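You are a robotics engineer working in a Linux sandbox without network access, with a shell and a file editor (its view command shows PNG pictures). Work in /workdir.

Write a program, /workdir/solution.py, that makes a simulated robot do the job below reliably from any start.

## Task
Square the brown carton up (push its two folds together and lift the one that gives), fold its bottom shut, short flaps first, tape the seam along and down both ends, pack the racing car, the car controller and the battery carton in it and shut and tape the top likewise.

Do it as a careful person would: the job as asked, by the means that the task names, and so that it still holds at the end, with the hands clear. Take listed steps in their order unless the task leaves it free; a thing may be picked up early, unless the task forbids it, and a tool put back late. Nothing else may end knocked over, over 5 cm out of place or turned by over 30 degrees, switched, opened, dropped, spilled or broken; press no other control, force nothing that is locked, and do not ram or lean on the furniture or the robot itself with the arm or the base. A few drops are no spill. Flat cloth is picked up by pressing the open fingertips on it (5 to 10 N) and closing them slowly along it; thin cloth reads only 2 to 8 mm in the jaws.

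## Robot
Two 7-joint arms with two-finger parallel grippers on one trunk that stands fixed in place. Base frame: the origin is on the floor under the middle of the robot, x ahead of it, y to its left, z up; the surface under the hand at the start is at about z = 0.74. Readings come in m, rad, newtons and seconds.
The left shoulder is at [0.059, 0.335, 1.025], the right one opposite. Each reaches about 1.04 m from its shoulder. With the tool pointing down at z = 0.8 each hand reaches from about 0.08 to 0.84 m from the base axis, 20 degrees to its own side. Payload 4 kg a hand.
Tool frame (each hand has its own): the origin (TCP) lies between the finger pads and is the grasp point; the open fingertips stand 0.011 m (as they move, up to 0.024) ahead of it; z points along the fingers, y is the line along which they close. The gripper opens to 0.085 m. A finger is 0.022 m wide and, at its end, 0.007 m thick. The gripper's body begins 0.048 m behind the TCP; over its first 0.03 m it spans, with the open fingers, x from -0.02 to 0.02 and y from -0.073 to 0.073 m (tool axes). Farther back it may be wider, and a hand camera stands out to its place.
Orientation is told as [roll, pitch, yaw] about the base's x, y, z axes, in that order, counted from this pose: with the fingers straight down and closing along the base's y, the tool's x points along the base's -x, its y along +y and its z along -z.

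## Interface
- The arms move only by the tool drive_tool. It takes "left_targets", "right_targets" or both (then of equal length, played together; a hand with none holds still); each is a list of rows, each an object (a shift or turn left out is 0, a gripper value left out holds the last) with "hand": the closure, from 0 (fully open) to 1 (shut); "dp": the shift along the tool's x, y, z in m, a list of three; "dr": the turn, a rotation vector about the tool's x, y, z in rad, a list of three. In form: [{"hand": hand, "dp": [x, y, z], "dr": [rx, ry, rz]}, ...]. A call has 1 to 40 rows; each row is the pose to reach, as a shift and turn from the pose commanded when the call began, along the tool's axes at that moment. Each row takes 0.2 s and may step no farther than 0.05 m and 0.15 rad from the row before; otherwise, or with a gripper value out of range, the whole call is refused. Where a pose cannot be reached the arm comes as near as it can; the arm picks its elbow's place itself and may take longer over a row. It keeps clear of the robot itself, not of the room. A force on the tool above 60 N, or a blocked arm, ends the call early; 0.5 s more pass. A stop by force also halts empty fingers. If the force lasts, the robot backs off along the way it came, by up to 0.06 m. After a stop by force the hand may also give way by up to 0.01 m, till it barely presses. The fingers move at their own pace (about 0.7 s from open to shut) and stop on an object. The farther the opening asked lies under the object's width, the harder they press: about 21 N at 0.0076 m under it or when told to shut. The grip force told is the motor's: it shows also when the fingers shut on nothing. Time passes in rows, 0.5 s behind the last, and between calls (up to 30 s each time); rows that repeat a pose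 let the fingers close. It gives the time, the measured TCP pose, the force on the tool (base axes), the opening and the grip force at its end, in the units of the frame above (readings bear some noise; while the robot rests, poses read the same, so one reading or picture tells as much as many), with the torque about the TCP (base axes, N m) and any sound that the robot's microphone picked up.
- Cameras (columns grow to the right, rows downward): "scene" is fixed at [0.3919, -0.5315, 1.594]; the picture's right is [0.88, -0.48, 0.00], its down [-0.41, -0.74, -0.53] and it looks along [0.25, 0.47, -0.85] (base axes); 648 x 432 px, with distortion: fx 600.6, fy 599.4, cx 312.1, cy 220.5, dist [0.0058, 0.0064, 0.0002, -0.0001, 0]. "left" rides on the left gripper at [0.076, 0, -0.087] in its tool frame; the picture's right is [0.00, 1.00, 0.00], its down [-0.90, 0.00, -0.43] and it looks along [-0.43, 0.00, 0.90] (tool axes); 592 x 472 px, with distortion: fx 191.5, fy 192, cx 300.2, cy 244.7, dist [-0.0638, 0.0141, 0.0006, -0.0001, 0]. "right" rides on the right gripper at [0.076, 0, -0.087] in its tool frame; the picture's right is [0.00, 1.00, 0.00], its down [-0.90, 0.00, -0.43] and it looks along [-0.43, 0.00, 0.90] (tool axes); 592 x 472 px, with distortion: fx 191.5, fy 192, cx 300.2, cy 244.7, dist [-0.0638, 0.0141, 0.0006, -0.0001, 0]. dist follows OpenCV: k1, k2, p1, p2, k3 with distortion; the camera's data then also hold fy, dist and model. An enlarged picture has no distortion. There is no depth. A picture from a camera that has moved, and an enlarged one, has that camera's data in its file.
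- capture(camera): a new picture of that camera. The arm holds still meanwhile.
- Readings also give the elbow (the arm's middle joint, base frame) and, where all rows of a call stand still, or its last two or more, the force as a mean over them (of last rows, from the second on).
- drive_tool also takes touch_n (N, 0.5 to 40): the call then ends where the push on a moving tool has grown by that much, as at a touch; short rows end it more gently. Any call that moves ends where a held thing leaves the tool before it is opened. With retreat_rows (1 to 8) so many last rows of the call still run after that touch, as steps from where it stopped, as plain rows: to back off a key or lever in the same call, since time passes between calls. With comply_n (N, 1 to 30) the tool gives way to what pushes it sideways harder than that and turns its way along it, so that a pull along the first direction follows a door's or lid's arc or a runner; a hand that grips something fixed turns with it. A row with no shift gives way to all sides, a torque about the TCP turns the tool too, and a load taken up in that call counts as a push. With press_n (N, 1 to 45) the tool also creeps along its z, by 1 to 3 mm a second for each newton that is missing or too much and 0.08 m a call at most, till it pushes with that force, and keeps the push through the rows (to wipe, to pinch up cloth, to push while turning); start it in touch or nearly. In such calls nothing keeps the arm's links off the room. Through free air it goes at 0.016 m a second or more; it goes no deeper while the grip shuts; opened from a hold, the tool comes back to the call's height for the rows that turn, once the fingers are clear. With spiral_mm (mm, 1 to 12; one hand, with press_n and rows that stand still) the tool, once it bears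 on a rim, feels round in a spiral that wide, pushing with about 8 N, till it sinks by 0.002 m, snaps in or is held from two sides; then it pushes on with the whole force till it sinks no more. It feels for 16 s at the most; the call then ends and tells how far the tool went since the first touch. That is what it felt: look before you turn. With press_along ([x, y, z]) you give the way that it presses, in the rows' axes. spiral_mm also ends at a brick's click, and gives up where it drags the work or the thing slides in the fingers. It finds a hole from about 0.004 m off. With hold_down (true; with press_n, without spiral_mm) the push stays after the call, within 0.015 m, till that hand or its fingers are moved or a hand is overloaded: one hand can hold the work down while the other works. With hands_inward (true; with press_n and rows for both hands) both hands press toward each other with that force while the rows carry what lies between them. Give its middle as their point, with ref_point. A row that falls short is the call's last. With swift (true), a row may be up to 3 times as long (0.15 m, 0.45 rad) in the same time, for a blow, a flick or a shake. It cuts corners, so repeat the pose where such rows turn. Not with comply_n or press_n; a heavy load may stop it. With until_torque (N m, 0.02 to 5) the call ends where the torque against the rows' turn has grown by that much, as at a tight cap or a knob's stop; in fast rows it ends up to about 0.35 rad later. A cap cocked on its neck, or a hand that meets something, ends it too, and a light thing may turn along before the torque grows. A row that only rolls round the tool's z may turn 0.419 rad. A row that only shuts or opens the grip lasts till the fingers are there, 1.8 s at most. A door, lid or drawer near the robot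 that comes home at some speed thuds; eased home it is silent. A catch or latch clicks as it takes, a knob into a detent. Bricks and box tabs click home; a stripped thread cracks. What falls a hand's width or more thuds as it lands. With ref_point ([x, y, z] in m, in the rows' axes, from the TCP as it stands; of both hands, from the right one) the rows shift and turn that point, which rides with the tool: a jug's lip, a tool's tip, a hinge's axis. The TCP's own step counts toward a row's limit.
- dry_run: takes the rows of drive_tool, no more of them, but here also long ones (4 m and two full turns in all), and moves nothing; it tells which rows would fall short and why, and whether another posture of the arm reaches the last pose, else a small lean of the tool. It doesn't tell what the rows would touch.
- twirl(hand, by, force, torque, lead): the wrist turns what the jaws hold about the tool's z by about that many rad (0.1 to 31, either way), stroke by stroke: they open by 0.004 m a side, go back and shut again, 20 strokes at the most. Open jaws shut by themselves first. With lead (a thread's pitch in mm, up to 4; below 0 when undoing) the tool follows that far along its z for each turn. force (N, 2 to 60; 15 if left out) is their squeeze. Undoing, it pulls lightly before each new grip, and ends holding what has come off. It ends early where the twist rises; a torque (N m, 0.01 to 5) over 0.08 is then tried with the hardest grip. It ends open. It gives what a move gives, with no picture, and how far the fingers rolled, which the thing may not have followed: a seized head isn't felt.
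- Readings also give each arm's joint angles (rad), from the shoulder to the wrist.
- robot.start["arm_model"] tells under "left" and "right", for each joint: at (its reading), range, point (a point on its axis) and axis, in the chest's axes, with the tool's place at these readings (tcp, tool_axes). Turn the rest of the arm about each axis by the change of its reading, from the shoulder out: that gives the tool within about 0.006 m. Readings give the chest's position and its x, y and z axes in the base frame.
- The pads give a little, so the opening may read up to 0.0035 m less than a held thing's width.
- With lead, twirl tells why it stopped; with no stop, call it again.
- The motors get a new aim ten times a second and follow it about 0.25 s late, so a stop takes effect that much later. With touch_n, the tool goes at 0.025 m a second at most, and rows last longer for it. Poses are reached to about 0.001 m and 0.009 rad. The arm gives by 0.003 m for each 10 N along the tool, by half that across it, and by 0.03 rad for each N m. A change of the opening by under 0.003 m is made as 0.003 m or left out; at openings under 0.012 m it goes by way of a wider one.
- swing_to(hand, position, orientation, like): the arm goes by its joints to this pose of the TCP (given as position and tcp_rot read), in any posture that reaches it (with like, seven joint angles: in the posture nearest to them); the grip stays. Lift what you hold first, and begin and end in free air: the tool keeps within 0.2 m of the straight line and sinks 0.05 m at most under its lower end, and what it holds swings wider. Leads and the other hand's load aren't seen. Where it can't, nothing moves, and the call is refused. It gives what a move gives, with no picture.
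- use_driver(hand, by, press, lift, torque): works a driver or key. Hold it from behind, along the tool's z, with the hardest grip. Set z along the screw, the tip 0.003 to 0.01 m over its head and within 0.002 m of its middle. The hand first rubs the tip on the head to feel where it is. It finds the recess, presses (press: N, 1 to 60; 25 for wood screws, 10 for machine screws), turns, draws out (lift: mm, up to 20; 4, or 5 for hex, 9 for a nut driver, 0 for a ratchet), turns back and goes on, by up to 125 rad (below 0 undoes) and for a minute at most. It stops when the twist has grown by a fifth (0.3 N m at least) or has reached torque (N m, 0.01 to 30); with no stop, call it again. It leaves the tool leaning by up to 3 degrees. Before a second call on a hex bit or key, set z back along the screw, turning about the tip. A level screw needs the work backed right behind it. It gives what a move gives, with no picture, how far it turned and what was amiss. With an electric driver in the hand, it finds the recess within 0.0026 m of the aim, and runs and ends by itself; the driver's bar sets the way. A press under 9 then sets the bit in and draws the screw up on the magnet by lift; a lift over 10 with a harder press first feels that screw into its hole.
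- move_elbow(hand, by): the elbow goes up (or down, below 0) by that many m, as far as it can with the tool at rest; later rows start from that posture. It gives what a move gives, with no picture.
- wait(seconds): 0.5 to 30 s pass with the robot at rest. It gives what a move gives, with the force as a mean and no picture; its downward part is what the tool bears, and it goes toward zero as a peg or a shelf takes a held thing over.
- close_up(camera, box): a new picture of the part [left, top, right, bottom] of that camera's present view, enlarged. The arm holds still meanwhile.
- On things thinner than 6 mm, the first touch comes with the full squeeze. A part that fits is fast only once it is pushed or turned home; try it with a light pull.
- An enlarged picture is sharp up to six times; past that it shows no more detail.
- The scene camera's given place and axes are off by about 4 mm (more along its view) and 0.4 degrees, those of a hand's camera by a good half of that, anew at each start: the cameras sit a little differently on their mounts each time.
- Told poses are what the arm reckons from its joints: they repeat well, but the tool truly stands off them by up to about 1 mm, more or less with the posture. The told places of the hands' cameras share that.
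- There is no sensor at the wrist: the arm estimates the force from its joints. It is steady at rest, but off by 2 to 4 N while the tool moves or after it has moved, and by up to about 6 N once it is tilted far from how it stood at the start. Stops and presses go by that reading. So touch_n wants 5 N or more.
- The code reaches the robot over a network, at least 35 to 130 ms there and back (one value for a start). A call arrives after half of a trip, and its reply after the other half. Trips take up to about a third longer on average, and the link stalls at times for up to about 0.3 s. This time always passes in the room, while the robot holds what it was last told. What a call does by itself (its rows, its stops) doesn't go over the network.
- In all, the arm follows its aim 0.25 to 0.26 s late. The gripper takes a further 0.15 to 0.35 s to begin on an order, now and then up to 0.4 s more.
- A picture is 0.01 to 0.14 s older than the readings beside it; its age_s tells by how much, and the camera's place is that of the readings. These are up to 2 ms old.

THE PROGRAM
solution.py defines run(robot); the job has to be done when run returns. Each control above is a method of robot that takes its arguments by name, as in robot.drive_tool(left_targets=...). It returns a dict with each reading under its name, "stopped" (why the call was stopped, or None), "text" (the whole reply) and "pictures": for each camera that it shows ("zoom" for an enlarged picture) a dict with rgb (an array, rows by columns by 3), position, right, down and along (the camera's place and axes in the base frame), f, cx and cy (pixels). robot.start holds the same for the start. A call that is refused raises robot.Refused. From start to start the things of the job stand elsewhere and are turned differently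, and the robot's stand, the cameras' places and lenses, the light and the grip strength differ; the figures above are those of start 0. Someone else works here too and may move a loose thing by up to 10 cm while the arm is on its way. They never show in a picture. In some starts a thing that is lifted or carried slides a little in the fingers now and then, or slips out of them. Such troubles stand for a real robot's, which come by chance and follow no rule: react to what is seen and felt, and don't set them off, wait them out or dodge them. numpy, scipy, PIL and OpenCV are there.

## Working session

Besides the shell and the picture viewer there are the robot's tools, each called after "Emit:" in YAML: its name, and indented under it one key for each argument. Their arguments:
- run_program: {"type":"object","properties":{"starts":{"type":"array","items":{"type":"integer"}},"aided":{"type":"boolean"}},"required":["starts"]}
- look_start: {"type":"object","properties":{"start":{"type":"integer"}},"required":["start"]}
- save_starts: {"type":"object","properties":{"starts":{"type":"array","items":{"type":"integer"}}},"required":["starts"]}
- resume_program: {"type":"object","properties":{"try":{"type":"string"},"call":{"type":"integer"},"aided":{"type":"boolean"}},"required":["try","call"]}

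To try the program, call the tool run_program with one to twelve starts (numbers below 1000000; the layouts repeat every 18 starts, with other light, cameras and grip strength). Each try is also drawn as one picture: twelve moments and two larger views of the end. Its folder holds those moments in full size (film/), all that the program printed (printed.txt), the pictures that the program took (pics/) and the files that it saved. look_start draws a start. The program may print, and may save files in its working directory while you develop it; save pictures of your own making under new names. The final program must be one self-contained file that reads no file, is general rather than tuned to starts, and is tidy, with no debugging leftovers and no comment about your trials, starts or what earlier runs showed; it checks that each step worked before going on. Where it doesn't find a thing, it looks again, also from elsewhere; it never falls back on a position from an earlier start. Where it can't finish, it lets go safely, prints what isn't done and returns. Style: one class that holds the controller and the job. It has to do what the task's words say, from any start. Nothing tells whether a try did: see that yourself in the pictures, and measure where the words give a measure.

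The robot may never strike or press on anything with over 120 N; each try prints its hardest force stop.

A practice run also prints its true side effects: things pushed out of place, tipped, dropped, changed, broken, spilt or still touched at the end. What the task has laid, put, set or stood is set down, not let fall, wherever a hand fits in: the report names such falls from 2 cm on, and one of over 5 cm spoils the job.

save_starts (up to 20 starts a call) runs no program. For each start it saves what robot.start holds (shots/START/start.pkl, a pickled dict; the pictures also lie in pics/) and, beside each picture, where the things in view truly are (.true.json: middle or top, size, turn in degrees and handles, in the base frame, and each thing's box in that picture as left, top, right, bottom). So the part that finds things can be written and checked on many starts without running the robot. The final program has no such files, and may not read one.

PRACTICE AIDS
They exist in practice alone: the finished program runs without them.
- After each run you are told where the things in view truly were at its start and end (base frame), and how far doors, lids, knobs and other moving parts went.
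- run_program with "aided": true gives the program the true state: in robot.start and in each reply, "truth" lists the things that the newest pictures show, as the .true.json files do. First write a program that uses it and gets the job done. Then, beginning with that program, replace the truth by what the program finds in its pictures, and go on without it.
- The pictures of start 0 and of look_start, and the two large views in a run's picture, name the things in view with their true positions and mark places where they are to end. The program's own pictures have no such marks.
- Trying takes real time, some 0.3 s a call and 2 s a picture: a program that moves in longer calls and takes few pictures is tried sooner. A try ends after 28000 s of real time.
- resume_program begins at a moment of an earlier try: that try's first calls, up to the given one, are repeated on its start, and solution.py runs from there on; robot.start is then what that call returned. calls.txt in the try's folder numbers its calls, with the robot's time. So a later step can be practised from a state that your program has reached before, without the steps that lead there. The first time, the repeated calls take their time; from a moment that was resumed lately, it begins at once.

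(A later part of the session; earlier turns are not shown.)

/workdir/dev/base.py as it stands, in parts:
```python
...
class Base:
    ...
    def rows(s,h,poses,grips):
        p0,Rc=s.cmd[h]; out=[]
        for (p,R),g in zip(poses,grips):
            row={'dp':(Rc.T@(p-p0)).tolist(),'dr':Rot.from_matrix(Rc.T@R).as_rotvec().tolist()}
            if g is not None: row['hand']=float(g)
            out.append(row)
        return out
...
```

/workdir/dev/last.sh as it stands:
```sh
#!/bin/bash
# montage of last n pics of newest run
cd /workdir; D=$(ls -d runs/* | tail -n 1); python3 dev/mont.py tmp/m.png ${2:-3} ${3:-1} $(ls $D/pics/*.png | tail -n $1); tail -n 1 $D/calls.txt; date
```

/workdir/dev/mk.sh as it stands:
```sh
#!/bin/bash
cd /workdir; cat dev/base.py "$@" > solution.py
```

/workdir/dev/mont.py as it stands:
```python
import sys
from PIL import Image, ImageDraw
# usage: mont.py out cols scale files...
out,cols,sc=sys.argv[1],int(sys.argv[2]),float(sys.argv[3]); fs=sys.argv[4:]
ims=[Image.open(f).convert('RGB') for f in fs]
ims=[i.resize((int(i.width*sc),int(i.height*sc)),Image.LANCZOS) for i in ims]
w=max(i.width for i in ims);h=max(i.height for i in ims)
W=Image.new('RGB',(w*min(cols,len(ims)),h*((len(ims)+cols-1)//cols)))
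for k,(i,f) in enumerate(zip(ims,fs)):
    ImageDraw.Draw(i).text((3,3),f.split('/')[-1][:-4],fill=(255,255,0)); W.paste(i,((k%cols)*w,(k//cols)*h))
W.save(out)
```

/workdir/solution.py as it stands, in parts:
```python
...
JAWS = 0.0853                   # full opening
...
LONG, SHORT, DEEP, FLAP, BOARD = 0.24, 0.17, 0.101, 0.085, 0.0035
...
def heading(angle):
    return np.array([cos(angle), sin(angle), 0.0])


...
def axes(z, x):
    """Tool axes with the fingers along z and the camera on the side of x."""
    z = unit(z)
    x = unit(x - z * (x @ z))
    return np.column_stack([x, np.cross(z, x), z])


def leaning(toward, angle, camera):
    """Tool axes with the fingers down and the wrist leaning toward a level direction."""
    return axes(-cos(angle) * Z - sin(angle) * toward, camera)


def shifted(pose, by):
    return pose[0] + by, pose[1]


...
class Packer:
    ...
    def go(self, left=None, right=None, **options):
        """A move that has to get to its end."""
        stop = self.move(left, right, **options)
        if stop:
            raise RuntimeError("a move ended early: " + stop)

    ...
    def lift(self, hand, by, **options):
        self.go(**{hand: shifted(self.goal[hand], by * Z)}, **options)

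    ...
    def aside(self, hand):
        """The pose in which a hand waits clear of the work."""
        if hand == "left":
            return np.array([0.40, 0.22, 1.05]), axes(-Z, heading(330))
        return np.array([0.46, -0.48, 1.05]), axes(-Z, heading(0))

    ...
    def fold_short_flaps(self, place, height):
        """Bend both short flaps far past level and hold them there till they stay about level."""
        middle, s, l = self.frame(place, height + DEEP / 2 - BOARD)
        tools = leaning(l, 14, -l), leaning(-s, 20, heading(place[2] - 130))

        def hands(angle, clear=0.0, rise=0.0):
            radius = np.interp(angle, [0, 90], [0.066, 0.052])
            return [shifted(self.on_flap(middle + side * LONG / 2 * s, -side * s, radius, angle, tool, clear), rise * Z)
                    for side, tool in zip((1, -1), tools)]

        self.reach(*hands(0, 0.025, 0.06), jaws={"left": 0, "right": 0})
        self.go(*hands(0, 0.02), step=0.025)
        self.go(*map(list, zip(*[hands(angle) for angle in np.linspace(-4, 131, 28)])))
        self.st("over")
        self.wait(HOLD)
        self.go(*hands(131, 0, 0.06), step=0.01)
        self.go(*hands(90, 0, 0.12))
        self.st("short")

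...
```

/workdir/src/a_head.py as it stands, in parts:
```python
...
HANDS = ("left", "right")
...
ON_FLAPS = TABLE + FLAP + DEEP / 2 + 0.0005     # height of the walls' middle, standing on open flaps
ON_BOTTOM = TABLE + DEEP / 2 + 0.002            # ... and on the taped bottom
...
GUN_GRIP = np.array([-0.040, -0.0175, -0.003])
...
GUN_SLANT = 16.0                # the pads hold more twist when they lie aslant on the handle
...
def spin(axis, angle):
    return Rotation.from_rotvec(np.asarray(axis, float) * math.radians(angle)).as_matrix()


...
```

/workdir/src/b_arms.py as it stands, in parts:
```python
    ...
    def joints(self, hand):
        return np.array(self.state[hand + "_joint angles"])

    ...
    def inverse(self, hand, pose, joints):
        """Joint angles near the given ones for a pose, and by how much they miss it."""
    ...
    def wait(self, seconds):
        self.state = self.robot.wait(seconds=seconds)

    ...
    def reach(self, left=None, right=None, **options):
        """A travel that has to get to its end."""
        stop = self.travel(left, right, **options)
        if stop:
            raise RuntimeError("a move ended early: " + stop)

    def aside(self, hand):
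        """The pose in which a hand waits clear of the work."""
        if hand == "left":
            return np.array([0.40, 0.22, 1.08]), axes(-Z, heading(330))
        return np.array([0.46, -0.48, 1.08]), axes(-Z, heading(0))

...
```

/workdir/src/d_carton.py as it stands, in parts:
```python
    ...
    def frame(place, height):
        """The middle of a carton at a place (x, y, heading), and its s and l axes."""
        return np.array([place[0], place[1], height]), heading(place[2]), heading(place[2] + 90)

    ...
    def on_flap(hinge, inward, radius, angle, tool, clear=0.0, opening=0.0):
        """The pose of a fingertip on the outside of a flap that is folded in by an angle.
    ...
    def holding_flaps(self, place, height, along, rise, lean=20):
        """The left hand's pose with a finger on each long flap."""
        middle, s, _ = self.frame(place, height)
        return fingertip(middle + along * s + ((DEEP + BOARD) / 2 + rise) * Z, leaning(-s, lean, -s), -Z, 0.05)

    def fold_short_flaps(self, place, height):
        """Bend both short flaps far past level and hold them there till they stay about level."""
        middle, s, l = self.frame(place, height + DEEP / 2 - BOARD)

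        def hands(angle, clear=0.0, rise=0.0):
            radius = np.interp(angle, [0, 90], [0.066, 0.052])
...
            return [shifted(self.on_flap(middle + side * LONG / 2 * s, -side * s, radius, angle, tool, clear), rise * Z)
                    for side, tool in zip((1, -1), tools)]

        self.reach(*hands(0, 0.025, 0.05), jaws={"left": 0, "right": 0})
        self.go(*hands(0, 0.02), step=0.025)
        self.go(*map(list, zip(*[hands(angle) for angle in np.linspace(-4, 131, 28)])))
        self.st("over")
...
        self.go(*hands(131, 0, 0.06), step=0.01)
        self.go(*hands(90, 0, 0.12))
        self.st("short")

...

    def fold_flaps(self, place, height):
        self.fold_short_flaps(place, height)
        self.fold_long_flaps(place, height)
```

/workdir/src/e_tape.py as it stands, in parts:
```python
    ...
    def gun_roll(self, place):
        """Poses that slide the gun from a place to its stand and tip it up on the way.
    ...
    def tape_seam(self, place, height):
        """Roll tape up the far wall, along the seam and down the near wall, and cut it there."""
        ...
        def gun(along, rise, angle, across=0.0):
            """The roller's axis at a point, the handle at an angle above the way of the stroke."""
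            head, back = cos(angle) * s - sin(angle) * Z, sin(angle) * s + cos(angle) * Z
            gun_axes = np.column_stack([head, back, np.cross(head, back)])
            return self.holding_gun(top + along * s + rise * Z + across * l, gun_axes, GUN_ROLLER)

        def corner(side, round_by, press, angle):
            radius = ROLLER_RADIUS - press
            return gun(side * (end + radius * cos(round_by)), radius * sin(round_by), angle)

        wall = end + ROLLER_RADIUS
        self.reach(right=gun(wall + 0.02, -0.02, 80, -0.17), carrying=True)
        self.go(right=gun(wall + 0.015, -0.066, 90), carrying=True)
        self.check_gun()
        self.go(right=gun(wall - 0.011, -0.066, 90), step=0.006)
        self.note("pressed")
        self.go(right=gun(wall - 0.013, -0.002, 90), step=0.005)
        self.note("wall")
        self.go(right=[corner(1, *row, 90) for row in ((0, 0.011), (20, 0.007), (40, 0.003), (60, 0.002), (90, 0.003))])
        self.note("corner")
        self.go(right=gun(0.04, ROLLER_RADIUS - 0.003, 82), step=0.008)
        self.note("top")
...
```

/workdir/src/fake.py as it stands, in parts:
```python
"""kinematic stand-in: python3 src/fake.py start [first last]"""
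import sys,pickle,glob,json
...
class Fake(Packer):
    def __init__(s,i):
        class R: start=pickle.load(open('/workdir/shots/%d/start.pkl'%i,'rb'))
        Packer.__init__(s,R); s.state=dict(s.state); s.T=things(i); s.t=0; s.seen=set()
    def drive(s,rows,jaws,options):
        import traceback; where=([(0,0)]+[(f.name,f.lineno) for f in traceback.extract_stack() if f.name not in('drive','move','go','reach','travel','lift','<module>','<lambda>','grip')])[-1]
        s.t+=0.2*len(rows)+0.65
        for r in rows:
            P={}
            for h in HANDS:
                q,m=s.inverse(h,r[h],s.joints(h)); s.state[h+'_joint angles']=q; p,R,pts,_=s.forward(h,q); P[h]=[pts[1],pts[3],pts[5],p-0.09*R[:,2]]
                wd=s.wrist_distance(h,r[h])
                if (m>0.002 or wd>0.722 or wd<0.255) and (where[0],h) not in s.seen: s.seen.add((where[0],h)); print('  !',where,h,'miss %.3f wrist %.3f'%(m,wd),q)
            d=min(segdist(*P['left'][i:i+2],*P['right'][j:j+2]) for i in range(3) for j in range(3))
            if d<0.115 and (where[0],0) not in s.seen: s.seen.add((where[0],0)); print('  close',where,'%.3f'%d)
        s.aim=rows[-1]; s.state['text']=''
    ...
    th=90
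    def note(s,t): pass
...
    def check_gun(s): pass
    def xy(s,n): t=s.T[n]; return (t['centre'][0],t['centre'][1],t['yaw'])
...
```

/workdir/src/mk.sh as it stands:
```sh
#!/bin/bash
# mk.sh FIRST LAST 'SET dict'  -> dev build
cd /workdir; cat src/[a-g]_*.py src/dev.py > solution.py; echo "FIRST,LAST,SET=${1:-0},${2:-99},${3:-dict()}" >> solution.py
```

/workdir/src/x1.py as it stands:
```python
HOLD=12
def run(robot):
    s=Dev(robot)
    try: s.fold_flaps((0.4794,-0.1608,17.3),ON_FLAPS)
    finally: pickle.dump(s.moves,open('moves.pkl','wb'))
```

View /workdir/tmp/m.png

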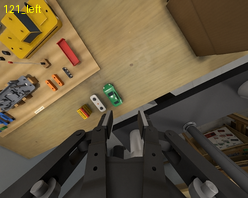

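```bash
cd /workdir; python3 - <<'E'
s=open('src/d_carton.py').read()
old=s[s.index('        tools = leaning(l, 14, -l), leaning(-s, 20, heading(place[2] - 130))'):s.index('        self.reach(*hands(0, 0.025, 0.06)')]
new='''
        def hands(angle, clear=0.0, rise=0.0):
            radius = np.interp(angle, [0, 90], [0.066, 0.052])
            tools = (axes(np.interp(angle, [0, 90], [0.25, 0]) * s - 0.25 * l - Z, -l),
                     leaning(-s, 20, heading(place[2] - 130)))
            return [shifted(self.on_flap(middle + side * LONG / 2 * s, -side * s, radius, angle, tool, clear), rise * Z)
                    for side, tool in zip((1, -1), tools)]

'''
s=s.replace(old,new).replace("hands(0, 0.025, 0.06)","hands(0, 0.025, 0.05)").replace("self.wait(HOLD)","self.wait(12)")
open('src/d_carton.py','w').write(s)
s=open('src/b_arms.py').read()
s=s.replace("[0.40, 0.22, 1.05]","[0.40, 0.22, 1.08]").replace("[0.46, -0.48, 1.05]","[0.46, -0.48, 1.08]")
open('src/b_arms.py','w').write(s)
s=open('src/fake.py').read()
s=s.replace("if (m>0.002 or wd>0.725 or wd<0.255 or abs(q[6])>2.95 or abs(q[5])>1.98) and (where,h) not in s.seen: s.seen.add((where,h))","if (m>0.002 or wd>0.722 or wd<0.255) and (where[0],h) not in s.seen: s.seen.add((where[0],h))")
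s=s.replace("if d<0.125 and (where,0) not in s.seen: s.seen.add((where,0))","if d<0.115 and (where[0],0) not in s.seen: s.seen.add((where[0],0))")
s=s.replace("    def note(s,t): pass","    th=90\n    def note(s,t): pass\n    def st(s,t,c=0): pass\n    def wait(s,t): s.t+=t")
s=s.replace("where=([0]+","where=([(0,0)]+").replace("if last>3: print('step',k,'done t%.0f'%s.t)","s.seen=set()\n        print('  t%.0f'%s.t)")
open('src/fake.py','w').write(s)
E
python3 src/fake.py 8; cat src/[a-g]_*.py src/dev.py src/x1.py > solution.py
```

```text
start 8
  ! ('tape_seam', 626) right miss 0.011 wrist 0.742 [-0.42  1.38 -1.54  0.23  0.14  2.   -1.46]
  ! ('tape_seam', 626) right miss 0.001 wrist 0.730 [-0.41  1.46 -1.24  0.23 -0.06  2.   -1.3 ]
  t547
```

Emit:
resume_program:
  try: "046_start8"
  call: 93
  aided: true

```text
start 8: the program crashed; ended at 216 s after 15 calls; force stops 1, the hardest at 65 N; side effects: parcel back bottom is still touched; parcel front bottom is still touched; picture: runs/049_start8/film.png
truly, at the start (base frame, m): racing car middle [0.407, 0.065, 0.758], turned 96.0 degrees; brown carton inside top [0.599, -0.01, 0.828], turned -119.0 degrees; car controller middle [0.515, 0.179, 0.756], turned -117.0 degrees; battery carton middle [0.787, 0.203, 0.766], turned -27.0 degrees; spoiler middle [0.615, 0.355, 0.771], turned -90.0 degrees; brown carton back bottom flap middle [0.474, -0.135, 0.752], turned to 0.0 degrees (shut 90.0, open 0.0); brown carton right bottom flap middle [0.461, -0.168, 0.745], turned to -0.0 degrees (shut 90.0, open 0.0); brown carton back wall middle [0.557, -0.18, 0.752], turned to 178.0 degrees (shut 90.0, open 0.0); lamp bar middle [0.57, 0.428, 0.76], turned -90.0 degrees; brown carton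 right wall middle [0.54, -0.211, 0.745], turned to 2.0 degrees (shut 90.0, open 0.0); brown carton left bottom flap middle [0.576, 0.043, 0.749], turned to 0.0 degrees (shut 90.0, open 0.0); aerial tube middle [0.65, 0.485, 0.818], turned -90.0 degrees; brown carton front bottom flap middle [0.556, 0.014, 0.742], turned to 0.0 degrees (shut 90.0, open 0.0); bumper middle [0.57, 0.492, 0.762], turned -90.0 degrees; brown carton back top flap middle [0.639, -0.225, 0.752], turned to 0.0 degrees (shut 90.0, open 0.0); brown carton right top flap middle [0.619, -0.254, 0.745], turned to -0.0 degrees (shut 90.0, open 0.0)
truly, at the end (base frame, m): brown carton middle [0.462, -0.084, 0.876], turned -166.0 degrees; brown carton inside top [0.483, -0.168, 0.921], turned -166.0 degrees; car controller middle [0.375, 0.4, 0.756], turned -180.0 degrees; battery carton middle [0.375, 0.49, 0.766], turned -180.0 degrees; brown carton back bottom flap middle [0.503, -0.246, 0.97], turned to 8.6 degrees (shut 90.0, open 0.0); brown carton front bottom flap middle [0.464, -0.09, 0.97], turned to 8.6 degrees (shut 90.0, open 0.0); brown carton back wall middle [0.505, -0.252, 0.876], turned to 90.1 degrees (shut 90.0, open 0.0); brown carton right bottom flap middle [0.406, -0.188, 0.934], turned to 75.2 degrees (shut 90.0, open 0.0); brown carton left bottom flap middle [0.561, -0.148, 0.935], turned to 74.1 degrees (shut 90.0, open 0.0); brown carton right wall middle [0.365, -0.198, 0.876], turned to 89.9 degrees (shut 90.0, open 0.0); brown carton left wall middle [0.602, -0.138, 0.876], turned to 89.9 degrees (shut 90.0, open 0.0); brown carton back top flap middle [0.505, -0.251, 0.783], turned to 1.5 degrees (shut 90.0, open 0.0); brown carton front top flap middle [0.462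, -0.083, 0.783], turned to -1.2 degrees (shut 90.0, open 0.0); brown carton right top flap middle [0.365, -0.198, 0.787], turned to 0.1 degrees (shut 90.0, open 0.0); brown carton left top flap middle [0.602, -0.138, 0.787], turned to -0.0 degrees (shut 90.0, open 0.0); red tape gun middle [0.538, -0.478, 0.769], turned -14.0 degrees
truly, parts that move: brown carton back bottom flap turns from 90 (shut) to 0 (open) degrees: 0 at the start, -1.2 to 8.6 on the way, 8.6 at the end; brown carton right bottom flap turns from 90 (shut) to 0 (open) degrees: -0 at the start, -0 to 124.7 on the way, 75.2 at the end; brown carton back wall turns from 90 (shut) to 0 (open) degrees: 178 at the start, 88.1 to 178 on the way, 90.1 at the end; brown carton right wall turns from 90 (shut) to 0 (open) degrees: 2 at the start, 2 to 91.9 on the way, 89.9 at the end; brown carton left bottom flap turns from 90 (shut) to 0 (open) degrees: 0 at the start, 0 to 122.3 on the way, 74.1 at the end; brown carton front bottom flap turns from 90 (shut) to 0 (open) degrees: 0 at the start, -1.5 to 8.6 on the way, 8.6 at the end; brown carton back top flap turns from 90 (shut) to 0 (open) degrees: 0 at the start, -0.2 to 1.5 on the way, 1.5 at the end; brown carton right top flap turns from 90 (shut) to 0 (open) degrees: -0 at the start, -0 to 0.1 on the way, 0.1 at the end
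  # over t193.3 0.4822 -0.1638 12.4 w92 z0.8760 lb=122 rb=124 L [-5.9 -0.7  2.8] R [4.7 0.3 2.2]
  # short t209.4 0.4816 -0.1639 12.3 w92 z0.8760 lb=74 rb=75 L [-0.7  3.1 -0.6] R [ 1.  -1.4 -1.1]
  STOP t216.2 stopped in row 10 (left hand): the force on the tool passed its limit at 65 N (the readings are from after the stop); the commanded pose is now the me
Traceback (most recent call last):
  File "solution.py", line 852, in run
    try: s.fold_flaps((0.4794,-0.1608,17.3),ON_FLAPS)
         ~~~~~~~~~~~~^^^^^^^^^^^^^^^^^^^^^^^^^^^^^^^^
  File "solution.py", line 567, in fold_flaps
    self.fold_long_flaps(place, height)
    ~~~~~~~~~~~~~~~~~~~~^^^^^^^^^^^^^^^
  File "solution.py", line 550, in fold_long_flaps
    self.go(*map(list, zip(*[hands(angle) for angle in np.linspace(-4, 45, 11)])))
    ~~~~~~~^^^^^^^^^^^^^^^^^^^^^^^^^^^^^^^^^^^^^^^^^^^^^^^^^^^^^^^^^^^^^^^^^^^^^^^
  File "solution.py", line 265, in go
    raise RuntimeError("a move ended early: " + stop)
RuntimeError: a move ended early: stopped in row 10 (left hand): the force on the tool passed its limit at 65 N (the readings are from after the stop); the commanded pose is now the measured one
```

```bash
cd /workdir; dev/last.sh 21 6 0.42
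```

```text
108 216.2 s drive_tool
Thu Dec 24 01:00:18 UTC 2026
```

View /workdir/tmp/m.png

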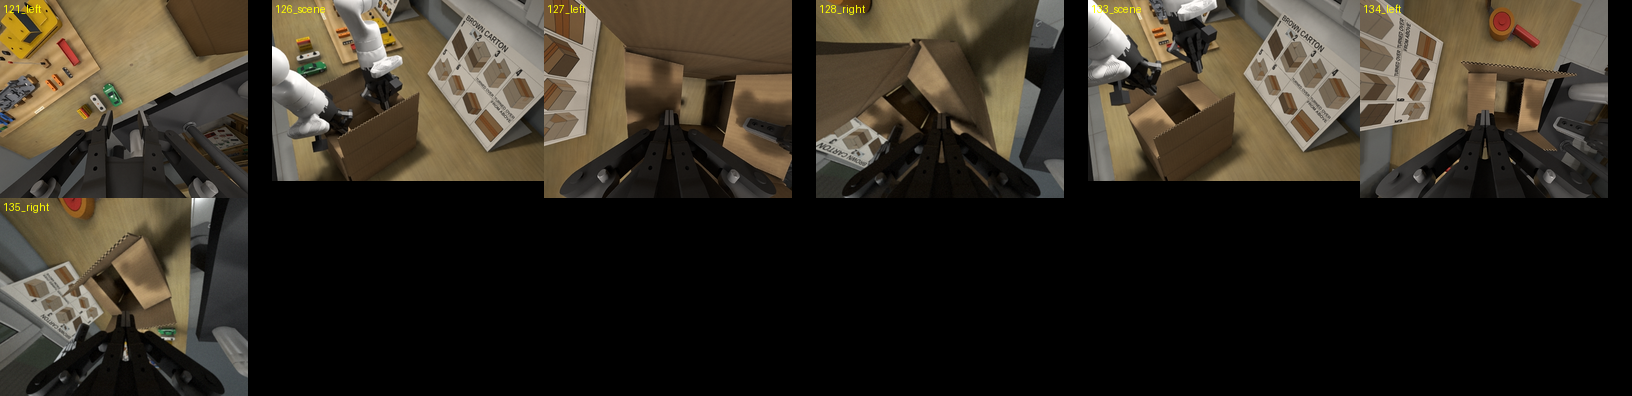

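```bash
cd /workdir; python3 - <<'E'
s=open('src/d_carton.py').read()
i=s.index('    def fold_short_flaps')
s=s[:i]+'''    def fold_flaps(self, place, height):
        """Fold the short flaps, then the long ones. The left hand ends holding them down.

        The open left hand holds both short flaps level till the first long flap lies on them.
        A fingertip that slides toward the crease presses the carton down instead of away.
        """
        middle, s, l = self.frame(place, height)
        short_level, long_level = middle + (DEEP / 2 - BOARD) * Z, middle + DEEP / 2 * Z

        def far(angle, clear=0.0):
            tool = leaning(l, 11, -l)
            return self.on_flap(short_level + LONG / 2 * s + 0.017 * l, -s, 0.071, angle, tool, clear, JAWS)

        def near(angle, clear=0.0):
            angle = np.interp(angle, [-4, 25, 55, 75], [-4, 25, 73, 93])
            radius = np.interp(angle, [30, 90], [0.069, 0.052])
            tool = leaning(-s, 20, heading(place[2] - 130))
            return self.on_flap(short_level - LONG / 2 * s + 0.005 * l, s, radius, angle, tool, clear)

        def right(angle, clear=0.0):
            radius = np.interp(angle, [0, 45, 60, 90], [0.078, 0.058, 0.053, 0.049])
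            return self.on_flap(long_level - (SHORT / 2 - 0.004) * l + 0.05 * s, l, radius, angle, leaning(-l, 45, -l), clear)

        def left(angle, clear=0.0):
            radius = np.interp(angle, [0, 60], [0.076, 0.0565])
            return self.on_flap(long_level + SHORT / 2 * l - 0.06 * s, -l, radius, angle, leaning(-s, 20, -s), clear, 0.05)

        angles = np.linspace(-4, 90, 21)
        self.reach(shifted(far(0, 0.025), 0.04 * Z), shifted(near(0, 0.025), 0.06 * Z), jaws={"left": JAWS, "right": 0})
        self.go(far(0, 0.02), near(0, 0.02), step=0.025)
        self.go([far(angle) for angle in angles], [near(angle) for angle in angles])
        self.go(far(90, -0.003))
        self.go(right=[shifted(self.goal["right"], 0.04 * Z - 0.015 * s), shifted(self.goal["right"], 0.13 * Z - 0.03 * s)])
        self.st("short")
        self.go(right=[shifted(right(0, 0.05), 0.05 * Z - 0.08 * s), right(0, 0.03)])
        self.go(right=[right(angle) for angle in angles[:8]])
        self.st("r29")
        self.go(right=[right(angle) for angle in angles[8:14]])
        self.st("r57")
        self.go(right=[right(angle) for angle in angles[14:]])
        self.go(right=right(90, -0.008), step=0.004)
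        self.st("r90")
        self.lift("left", 0.13)
        self.reach(shifted(left(0, 0.028), 0.04 * Z), jaws={"left": 0.05})
        self.go(left(0, 0.025), step=0.025)
        self.go([left(angle) for angle in angles[:11]])
        self.st("l43")
        self.go([left(angle) for angle in angles[11:]])
        self.go(self.holding_flaps(place, height, -0.06, -0.009), step=0.004)
        self.st("held")
        self.go(right=[shifted(self.goal["right"], 0.02 * Z), shifted(self.goal["right"], 0.1 * Z - 0.08 * l)])
        self.st("done")
'''
open('src/d_carton.py','w').write(s)
E
python3 src/fake.py 8; cat src/[a-g]_*.py src/dev.py src/x1.py > solution.py
```

```text
start 8
  close ('fold_flaps', 545) 0.115
  ! ('tape_seam', 625) right miss 0.011 wrist 0.742 [-0.42  1.38 -1.54  0.23  0.14  2.   -1.46]
  close ('fold_flaps', 545) 0.115
  ! ('tape_seam', 625) right miss 0.001 wrist 0.730 [-0.41  1.46 -1.24  0.23 -0.06  2.   -1.3 ]
  t517
```

Emit:
resume_program:
  try: "046_start8"
  call: 93
  aided: true

```text
start 8: the program ran to its end; ended at 225 s after 38 calls; force stops 0; side effects: parcel back bottom is still touched; parcel front bottom is still touched; picture: runs/050_start8/film.png
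truly, at the start (base frame, m): racing car middle [0.407, 0.065, 0.758], turned 96.0 degrees; brown carton inside top [0.599, -0.01, 0.828], turned -119.0 degrees; car controller middle [0.515, 0.179, 0.756], turned -117.0 degrees; battery carton middle [0.787, 0.203, 0.766], turned -27.0 degrees; spoiler middle [0.615, 0.355, 0.771], turned -90.0 degrees; brown carton back bottom flap middle [0.474, -0.135, 0.752], turned to 0.0 degrees (shut 90.0, open 0.0); brown carton right bottom flap middle [0.461, -0.168, 0.745], turned to -0.0 degrees (shut 90.0, open 0.0); brown carton back wall middle [0.557, -0.18, 0.752], turned to 178.0 degrees (shut 90.0, open 0.0); lamp bar middle [0.57, 0.428, 0.76], turned -90.0 degrees; brown carton right wall middle [0.54, -0.211, 0.745], turned to 2.0 degrees (shut 90.0, open 0.0); brown carton left bottom flap middle [0.576, 0.043, 0.749], turned to 0.0 degrees (shut 90.0, open 0.0); aerial tube middle [0.65, 0.485, 0.818], turned -90.0 degrees; brown carton front bottom flap middle [0.556, 0.014, 0.742], turned to 0.0 degrees (shut 90.0, open 0.0); bumper middle [0.57, 0.492, 0.762], turned -90.0 degrees; brown carton back top flap middle [0.639, -0.225, 0.752], turned to 0.0 degrees (shut 90.0, open 0.0); brown carton right top flap middle [0.619, -0.254, 0.745], turned to -0.0 degrees (shut 90.0, open 0.0)
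truly, at the end (base frame, m): brown carton middle [0.447, -0.073, 0.876], turned -160.0 degrees; racing car middle [0.375, 0.31, 0.758], turned 0.0 degrees; brown carton inside top [0.477, -0.154, 0.921], turned -160.0 degrees; car controller middle [0.375, 0.4, 0.756], turned -180.0 degrees; battery carton middle [0.375, 0.49, 0.766], turned -180.0 degrees; brown carton right bottom flap middle [0.401, -0.184, 0.923], turned to 89.7 degrees (shut 90.0, open 0.0); brown carton back bottom flap middle [0.486, -0.197, 0.927], turned to 89.5 degrees (shut 90.0, open 0.0); brown carton front bottom flap middle [0.462, -0.113, 0.927], turned to 90.0 degrees (shut 90.0, open 0.0); brown carton right wall middle [0.36, -0.197, 0.876], turned to 87.7 degrees (shut 90.0, open 0.0); brown carton back wall middle [0.501, -0.238, 0.876], turned to 92.3 degrees (shut 90.0, open 0.0); brown carton left bottom flap middle [0.547, -0.127, 0.923], turned to 89.7 degrees (shut 90.0, open 0.0); brown carton right top flap middle [0.36, -0.197, 0.786], turned to 0.1 degrees (shut 90.0, open 0.0); brown carton left wall middle [0.589, -0.114, 0.876], turned to 87.7 degrees (shut 90.0, open 0.0); brown carton back top flap middle [0.5, -0.236, 0.783], turned to 2.8 degrees (shut 90.0, open 0.0); brown carton left top flap middle [0.589, -0.114, 0.787], turned to -0.0 degrees (shut 90.0, open 0.0); red tape gun middle [0.538, -0.478, 0.769], turned -14.0 degrees
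truly, parts that move: brown carton back bottom flap turns from 90 (shut) to 0 (open) degrees: 0 at the start, -0.9 to 90.3 on the way, 89.5 at the end; brown carton right bottom flap turns from 90 (shut) to 0 (open) degrees: -0 at the start, -0 to 96.3 on the way, 89.7 at the end; brown carton back wall turns from 90 (shut) to 0 (open) degrees: 178 at the start, 87.9 to 178 on the way, 92.3 at the end; brown carton right wall turns from 90 (shut) to 0 (open) degrees: 2 at the start, 2 to 92.1 on the way, 87.7 at the end; brown carton left bottom flap turns from 90 (shut) to 0 (open) degrees: 0 at the start, 0 to 97.4 on the way, 89.7 at the end; brown carton front bottom flap turns from 90 (shut) to 0 (open) degrees: 0 at the start, -1.5 to 90.3 on the way, 90 at the end; brown carton back top flap turns from 90 (shut) to 0 (open) degrees: 0 at the start, -1 to 4 on the way, 2.8 at the end; brown carton right top flap turns from 90 (shut) to 0 (open) degrees: -0 at the start, -0 to 0.1 on the way, 0.1 at the end
  # short t194.4 0.4759 -0.1652 15.2 w92 z0.8760 lb=89 rb=89 L [1.5 2.1 5.4] R [ 1.7 -0.3 -0.3]
  # r29 t200.9 0.4742 -0.1599 15.8 w91 z0.8760 bb=29 ft=3 lb=89 rb=90 L [-0.1  3.8  5.6] R [ 3.4 -4.6  8.6]
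  # r57 t203.1 0.4723 -0.1481 19.4 w88 z0.8760 bb=44 ft=5 lb=90 rb=90 L [0.4 4.  4.9] R [ 1.5 -6.1  6.2]
  # r90 t206.8 0.4745 -0.1564 19.3 w88 z0.8760 bb=77 bt=4 lb=97 rb=95 L [-1.5  8.7 -6.2] R [-0.7 -7.  31.2]
  # l43 t216.0 0.4745 -0.1554 19.7 w88 z0.8760 bb=90 bt=3 fb=42 lb=90 rb=90 L [-4.8  2.9  5.2] R [ 1.8 -2.3 13.5]
  # held t220.3 0.4742 -0.1532 19.9 w88 z0.8760 bb=90 fb=90 lb=90 rb=90 L [-1.5  1.3  7. ] R [ 1.1  0.1 12.8]
  # done t224.3 0.4745 -0.1554 19.7 w88 z0.8760 bb=90 bt=3 fb=90 lb=90 rb=90 L [-2.1  1.4  8.4] R [ 1.4 -0.3  1.5]
```

```bash
cd /workdir; dev/last.sh 21 6 0.42
```

```text
131 224.7 s capture
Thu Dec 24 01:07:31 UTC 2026
```

View /workdir/tmp/m.png

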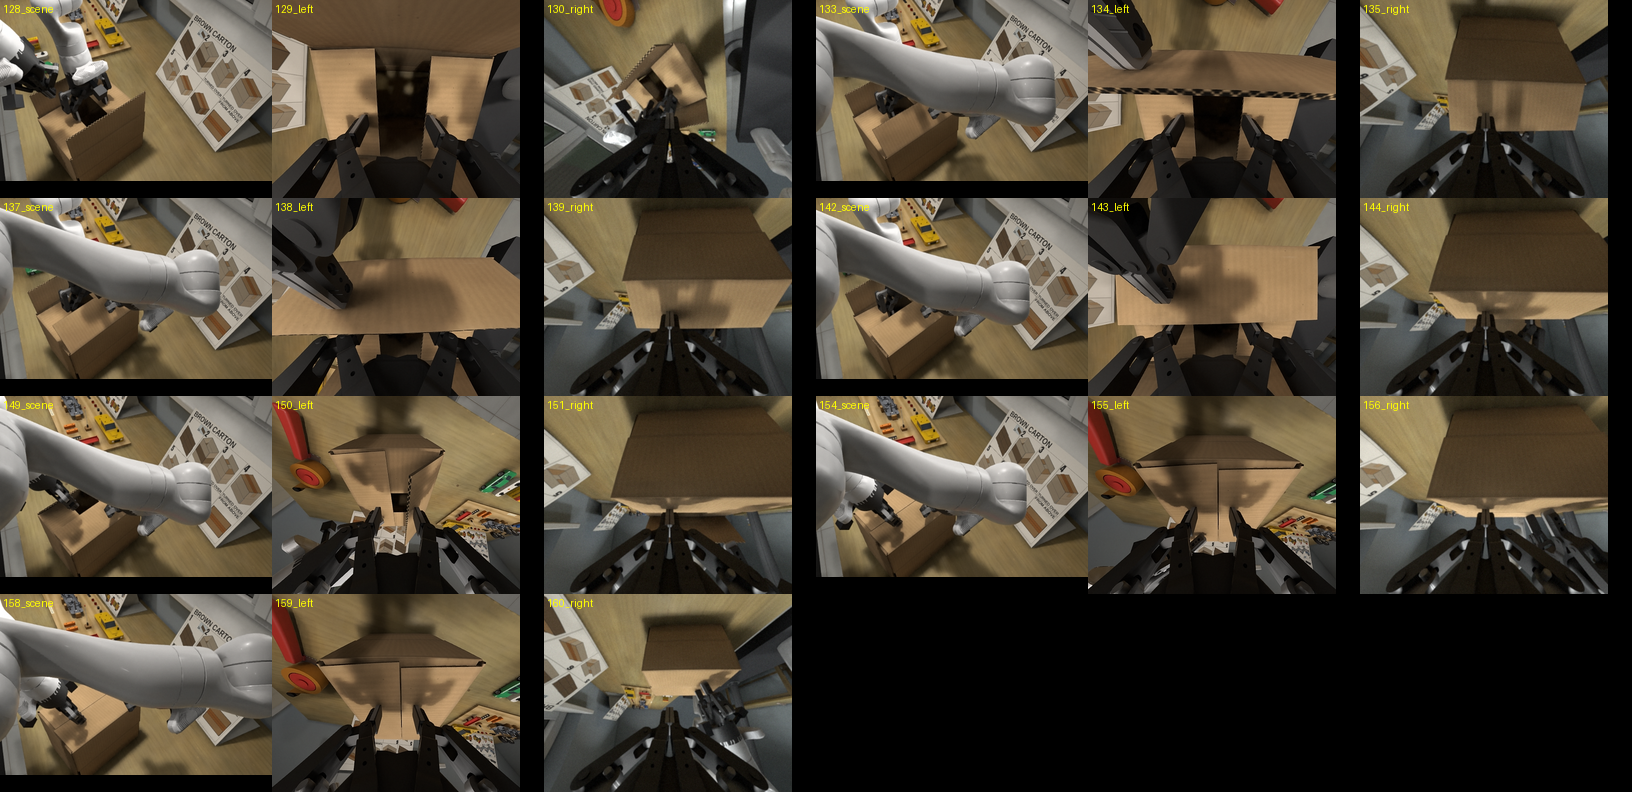

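```bash
cd /workdir; python3 - <<'E'
s=open('src/d_carton.py').read()
i=s.index('        self.st("short")'); 
s=s[:i]+'''        self.go(right=[shifted(right(0, 0.05), 0.05 * Z - 0.08 * s), right(0, 0.03)])
        self.go(right=[right(angle) for angle in angles[:17]])
        self.note("r71")
        self.lift("left", 0.13)
        self.go(right=[right(angle) for angle in angles[17:]] + [right(90, -0.009)], step=0.006)
        self.note("r90")
        self.reach(shifted(left(0, 0.028), 0.04 * Z), jaws={"left": 0.05})
        self.go(left(0, 0.025), step=0.025)
        self.go([left(angle) for angle in angles])
        self.go(self.holding_flaps(place, height, -0.06, -0.013), step=0.004)
        self.note("held")
        self.go(right=[shifted(self.goal["right"], 0.02 * Z), shifted(self.goal["right"], 0.1 * Z - 0.08 * l)])
'''
s=s.replace("np.interp(angle, [0, 45, 60, 90], [0.078, 0.058, 0.053, 0.049])","np.interp(angle, [0, 30, 45, 60, 90], [0.078, 0.066, 0.055, 0.047, 0.043])")
open('src/d_carton.py','w').write(s)
s=open('src/e_tape.py').read()
s=s.replace('''        self.reach(right=gun(wall + 0.02, -0.02, 80, -0.17), carrying=True)
        self.go(right=gun(wall + 0.015, -0.066, 90), carrying=True)
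''','''        self.reach(right=gun(wall - 0.02, 0.03, 60, -0.15), carrying=True)
        self.go(right=[gun(wall + 0.012, 0.02, 70), gun(wall + 0.012, -0.066, 80), gun(wall + 0.008, -0.066, 90)], carrying=True)
''')
open('src/e_tape.py','w').write(s)
E
cat > dev/scan.py <<'E'
import sys; sys.argv=sys.argv[:1]; __name__='x'
exec(open('/workdir/src/fake.py').read())
class S(Fake):
    def drive(s,rows,jaws,options):
        for r in rows[::-1][::3][::-1]:
            for h in HANDS:
                if np.allclose(r[h][0],s.last[h][0]): continue
                q,m=s.inverse(h,r[h],s.joints(h)); s.state[h+'_joint angles']=q; s.worst[h]=max(s.worst[h],m if s.on else 0)
            s.last=r
        s.on=True; s.aim=rows[-1]; s.state['text']='snap'
def test(place,height):
    s=S(8); s.last=s.aim; s.worst=dict(left=0,right=0); s.on=False
    s.reach(s.holding_flaps(place,height,-0.06,0),s.aside('right'))
    turn=(np.diag([1.0,-1.0,-1.0])@spin(Y,GUN_SLANT)).T; s.gun_in_hand=(-turn@GUN_GRIP,turn)
    s.reach(right=s.gun_roll((0.6,-0.55,10))[-1]); s.worst=dict(left=0,right=0)
    s.tape_seam(place,height); return max(s.worst.values())
for x,y in ((0.46,-0.14),(0.46,-0.18),(0.48,-0.16),(0.48,-0.2),(0.50,-0.14),(0.5,-0.18),(0.50,-0.22)):
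    print(x,y,' | '.join(' '.join('%2.0f'%(1e3*test((x,y,a),h)) for a in (0,6,12,18,24)) for h in (ON_FLAPS,ON_BOTTOM)))
E
python3 dev/scan.py
```

```text
0.46 -0.14 104 69 32  0  0 | 105 67 31  0  0
0.46 -0.18 79 42  4  0  0 | 77 40  3  0  0
0.48 -0.16 82 46  8  0  0 | 80 45  7  0  0
0.48 -0.2 56 18  4  0  0 | 55 17  0  0  0
0.5 -0.14 81 46 10  0  0 | 79 45  9  0  0
0.5 -0.18 59 23  4  0  0 | 58 22  0  0  0
0.5 -0.22 33 27 22 18 14 | 32  8  4  0  0
```

```bash
cd /workdir; sed -i 's/for a in (0,6,12,18,24)/for a in (14,20,26,32,38)/; s/for x,y in (.*):$/for x,y in ((0.44,-0.16),(0.46,-0.14),(0.46,-0.18),(0.46,-0.21),(0.48,-0.13),(0.48,-0.16),(0.48,-0.19),(0.50,-0.14),(0.5,-0.18)):/' dev/scan.py; python3 dev/scan.py
```

```text
0.44 -0.16 15  0  0  0  6 | 14  0  0  0  0
0.46 -0.14 19  0  0  0 11 | 18  0  0  0  0
0.46 -0.18  0  0  0  0 37 |  0  0  0  0 11
0.46 -0.21  0  0  0 12 56 |  0  0  0  0 40
0.48 -0.13 14  0  0  1 20 | 13  0  0  0  8
0.48 -0.16  0  0  0  4 37 |  0  0  0  0 16
0.48 -0.19  0  0  0 15 52 |  0  0  0  2 39
0.5 -0.14  0  0  0 14 40 |  0  0  0  8 49
0.5 -0.18  2  0  2 26 56 |  0  0  0 10 72
```

```bash
cd /workdir; sed -i 's/^WORK_PLACE = .*/WORK_PLACE = (0.47, -0.17, 23.0)/' src/a_head.py; python3 src/fake.py 8; src/mk.sh 3 5 "dict($(cat src/set8.txt),place=(0.48,-0.16,17))"
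```

```text
start 8
  close ('fold_flaps', 545) 0.115
  ! ('turn_over', 496) left miss 0.004 wrist 0.260 [ 0.72  0.9   0.48  2.49 -2.3   1.55  3.01]
  close ('fold_flaps', 545) 0.115
  t513
```

Emit:
resume_program:
  try: "046_start8"
  call: 93
  aided: true

```text
start 8: the program ran to its end; ended at 319 s after 70 calls; force stops 0; side effects: none; picture: runs/051_start8/film.png
truly, at the start (base frame, m): racing car middle [0.407, 0.065, 0.758], turned 96.0 degrees; brown carton inside top [0.599, -0.01, 0.828], turned -119.0 degrees; car controller middle [0.515, 0.179, 0.756], turned -117.0 degrees; battery carton middle [0.787, 0.203, 0.766], turned -27.0 degrees; spoiler middle [0.615, 0.355, 0.771], turned -90.0 degrees; brown carton back bottom flap middle [0.474, -0.135, 0.752], turned to 0.0 degrees (shut 90.0, open 0.0); brown carton right bottom flap middle [0.461, -0.168, 0.745], turned to -0.0 degrees (shut 90.0, open 0.0); brown carton back wall middle [0.557, -0.18, 0.752], turned to 178.0 degrees (shut 90.0, open 0.0); lamp bar middle [0.57, 0.428, 0.76], turned -90.0 degrees; brown carton right wall middle [0.54, -0.211, 0.745], turned to 2.0 degrees (shut 90.0, open 0.0); brown carton left bottom flap middle [0.576, 0.043, 0.749], turned to 0.0 degrees (shut 90.0, open 0.0); aerial tube middle [0.65, 0.485, 0.818], turned -90.0 degrees; brown carton front bottom flap middle [0.556, 0.014, 0.742], turned to 0.0 degrees (shut 90.0, open 0.0); bumper middle [0.57, 0.492, 0.762], turned -90.0 degrees; brown carton back top flap middle [0.639, -0.225, 0.752], turned to 0.0 degrees (shut 90.0, open 0.0); brown carton right top flap middle [0.619, -0.254, 0.745], turned to -0.0 degrees (shut 90.0, open 0.0)
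truly, at the end (base frame, m): brown carton middle [0.432, -0.093, 0.876], turned -154.0 degrees; racing car middle [0.375, 0.31, 0.758], turned 0.0 degrees; brown carton inside top [0.47, -0.171, 0.921], turned -154.0 degrees; car controller middle [0.375, 0.4, 0.756], turned -180.0 degrees; battery carton middle [0.375, 0.49, 0.766], turned -180.0 degrees; brown carton left bottom flap middle [0.537, -0.137, 0.923], turned to 90.0 degrees (shut 90.0, open 0.0); brown carton left wall middle [0.577, -0.12, 0.876], turned to 87.8 degrees (shut 90.0, open 0.0); brown carton back bottom flap middle [0.483, -0.214, 0.927], turned to 90.3 degrees (shut 90.0, open 0.0); brown carton front bottom flap middle [0.451, -0.132, 0.927], turned to 90.3 degrees (shut 90.0, open 0.0); brown carton back wall middle [0.502, -0.252, 0.876], turned to 92.2 degrees (shut 90.0, open 0.0); brown carton right bottom flap middle [0.397, -0.209, 0.923], turned to 90.0 degrees (shut 90.0, open 0.0); brown carton left top flap middle [0.577, -0.12, 0.787], turned to -0.0 degrees (shut 90.0, open 0.0); brown carton back top flap middle [0.502, -0.252, 0.783], turned to 1.3 degrees (shut 90.0, open 0.0); brown carton right wall middle [0.358, -0.226, 0.876], turned to 87.8 degrees (shut 90.0, open 0.0); brown carton right top flap middle [0.358, -0.226, 0.787], turned to 0.0 degrees (shut 90.0, open 0.0); carton leaflet middle [0.921, -0.131, 0.873], turned -90.0 degrees
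truly, parts that move: brown carton back bottom flap turns from 90 (shut) to 0 (open) degrees: 0 at the start, -1.3 to 90.3 on the way, 90.3 at the end; brown carton right bottom flap turns from 90 (shut) to 0 (open) degrees: -0 at the start, -0 to 96.3 on the way, 90 at the end; brown carton back wall turns from 90 (shut) to 0 (open) degrees: 178 at the start, 87.9 to 178 on the way, 92.2 at the end; brown carton right wall turns from 90 (shut) to 0 (open) degrees: 2 at the start, 2 to 92.1 on the way, 87.8 at the end; brown carton left bottom flap turns from 90 (shut) to 0 (open) degrees: 0 at the start, 0 to 90 on the way, 90 at the end; brown carton front bottom flap turns from 90 (shut) to 0 (open) degrees: 0 at the start, -1.5 to 90.3 on the way, 90.3 at the end; brown carton back top flap turns from 90 (shut) to 0 (open) degrees: 0 at the start, -1.8 to 1.9 on the way, 1.3 at the end; brown carton right top flap turns from 90 (shut) to 0 (open) degrees: -0 at the start, -0 to 0.1 on the way, 0 at the end
step 3 t182.0
standing t183 0.4794 -0.1608 17.3 wall 89 z 0.8760 
standing t198 0.4695 -0.1706 22.7 wall 89 z 0.8760 
   r71 t217 L [-0.6  3.   3.3] R [ 1.1 -2.5  9.8] w 85.1 0.0 
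   r90 t221 L [-1.5 -0.5 -2.1] R [ 0.2 -0.5 15.7] w 85.1 0.0 
   held t232 L [-1.5  2.  11.9] R [ 0.8 -0.6 14.7] w 61.4 0.0 
bottom up t237 0.4679 -0.1722 25.5 wall 88 z 0.8760 bb=90 fb=90 lb=90 rb=90
step 4 t237.4
gun (0.538, -0.478, -14.0)
   inhand [0.2 0.2 3.7] beta 16.0
   pressed t259 L [-1.3  0.7 12.8] R [ 7.1  4.8 -1.5] w 50.7 22.6 
   wall t262 L [-1.3  0.6 12.6] R [ 6.4  1.8 -2.7] w 50.7 22.9 rip, rip
   corner t264 L [-1.3  0.6 12.5] R [4.8 2.8 1.4] w 50.7 21.8 rip
   top t267 L [-1.1  0.6 12.7] R [3.5 0.6 7.7] w 50.7 21.8 rip, rip
  STOP t268.7 stopped in row 3 (left hand): the held thing 
   top2 t275 L [-2.3  2.  -1.4] R [2.3 1.1 6.2] w 49.2 22.6 rip, rip
   edge t281 L [-2.4  0.6  9.1] R [1.3 2.1 3.7] w 50.0 22.6 rip
   corner2 t283 L [-2.1  0.2  8.5] R [-0.3  0.3  7.8] w 50.0 22.9 
   down t286 L [-2.2  0.   8.5] R [ 4.5  3.1 12.8] w 50.0 31.4 rip
   cut50 t288 L [-2.   0.   8.6] R [-1.2  2.2 13.1] w 50.0 35.2 rip
   cut53 t289 L [-1.8 -0.4  8.4] R [-1.4  0.8 13.2] w 50.0 35.9 rip
   cut56 t290 L [-1.8 -0.2  8.4] R [-1.2 -0.4 15. ] w 50.0 36.6 
   cut59 t290 L [-1.5 -0.1  8.4] R [-2.8  0.6 14.7] w 50.0 37.7
```

```bash
cd /workdir; dev/last.sh 6 3 0.8
```

```text
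163 319.1 s capture
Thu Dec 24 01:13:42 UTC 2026
```

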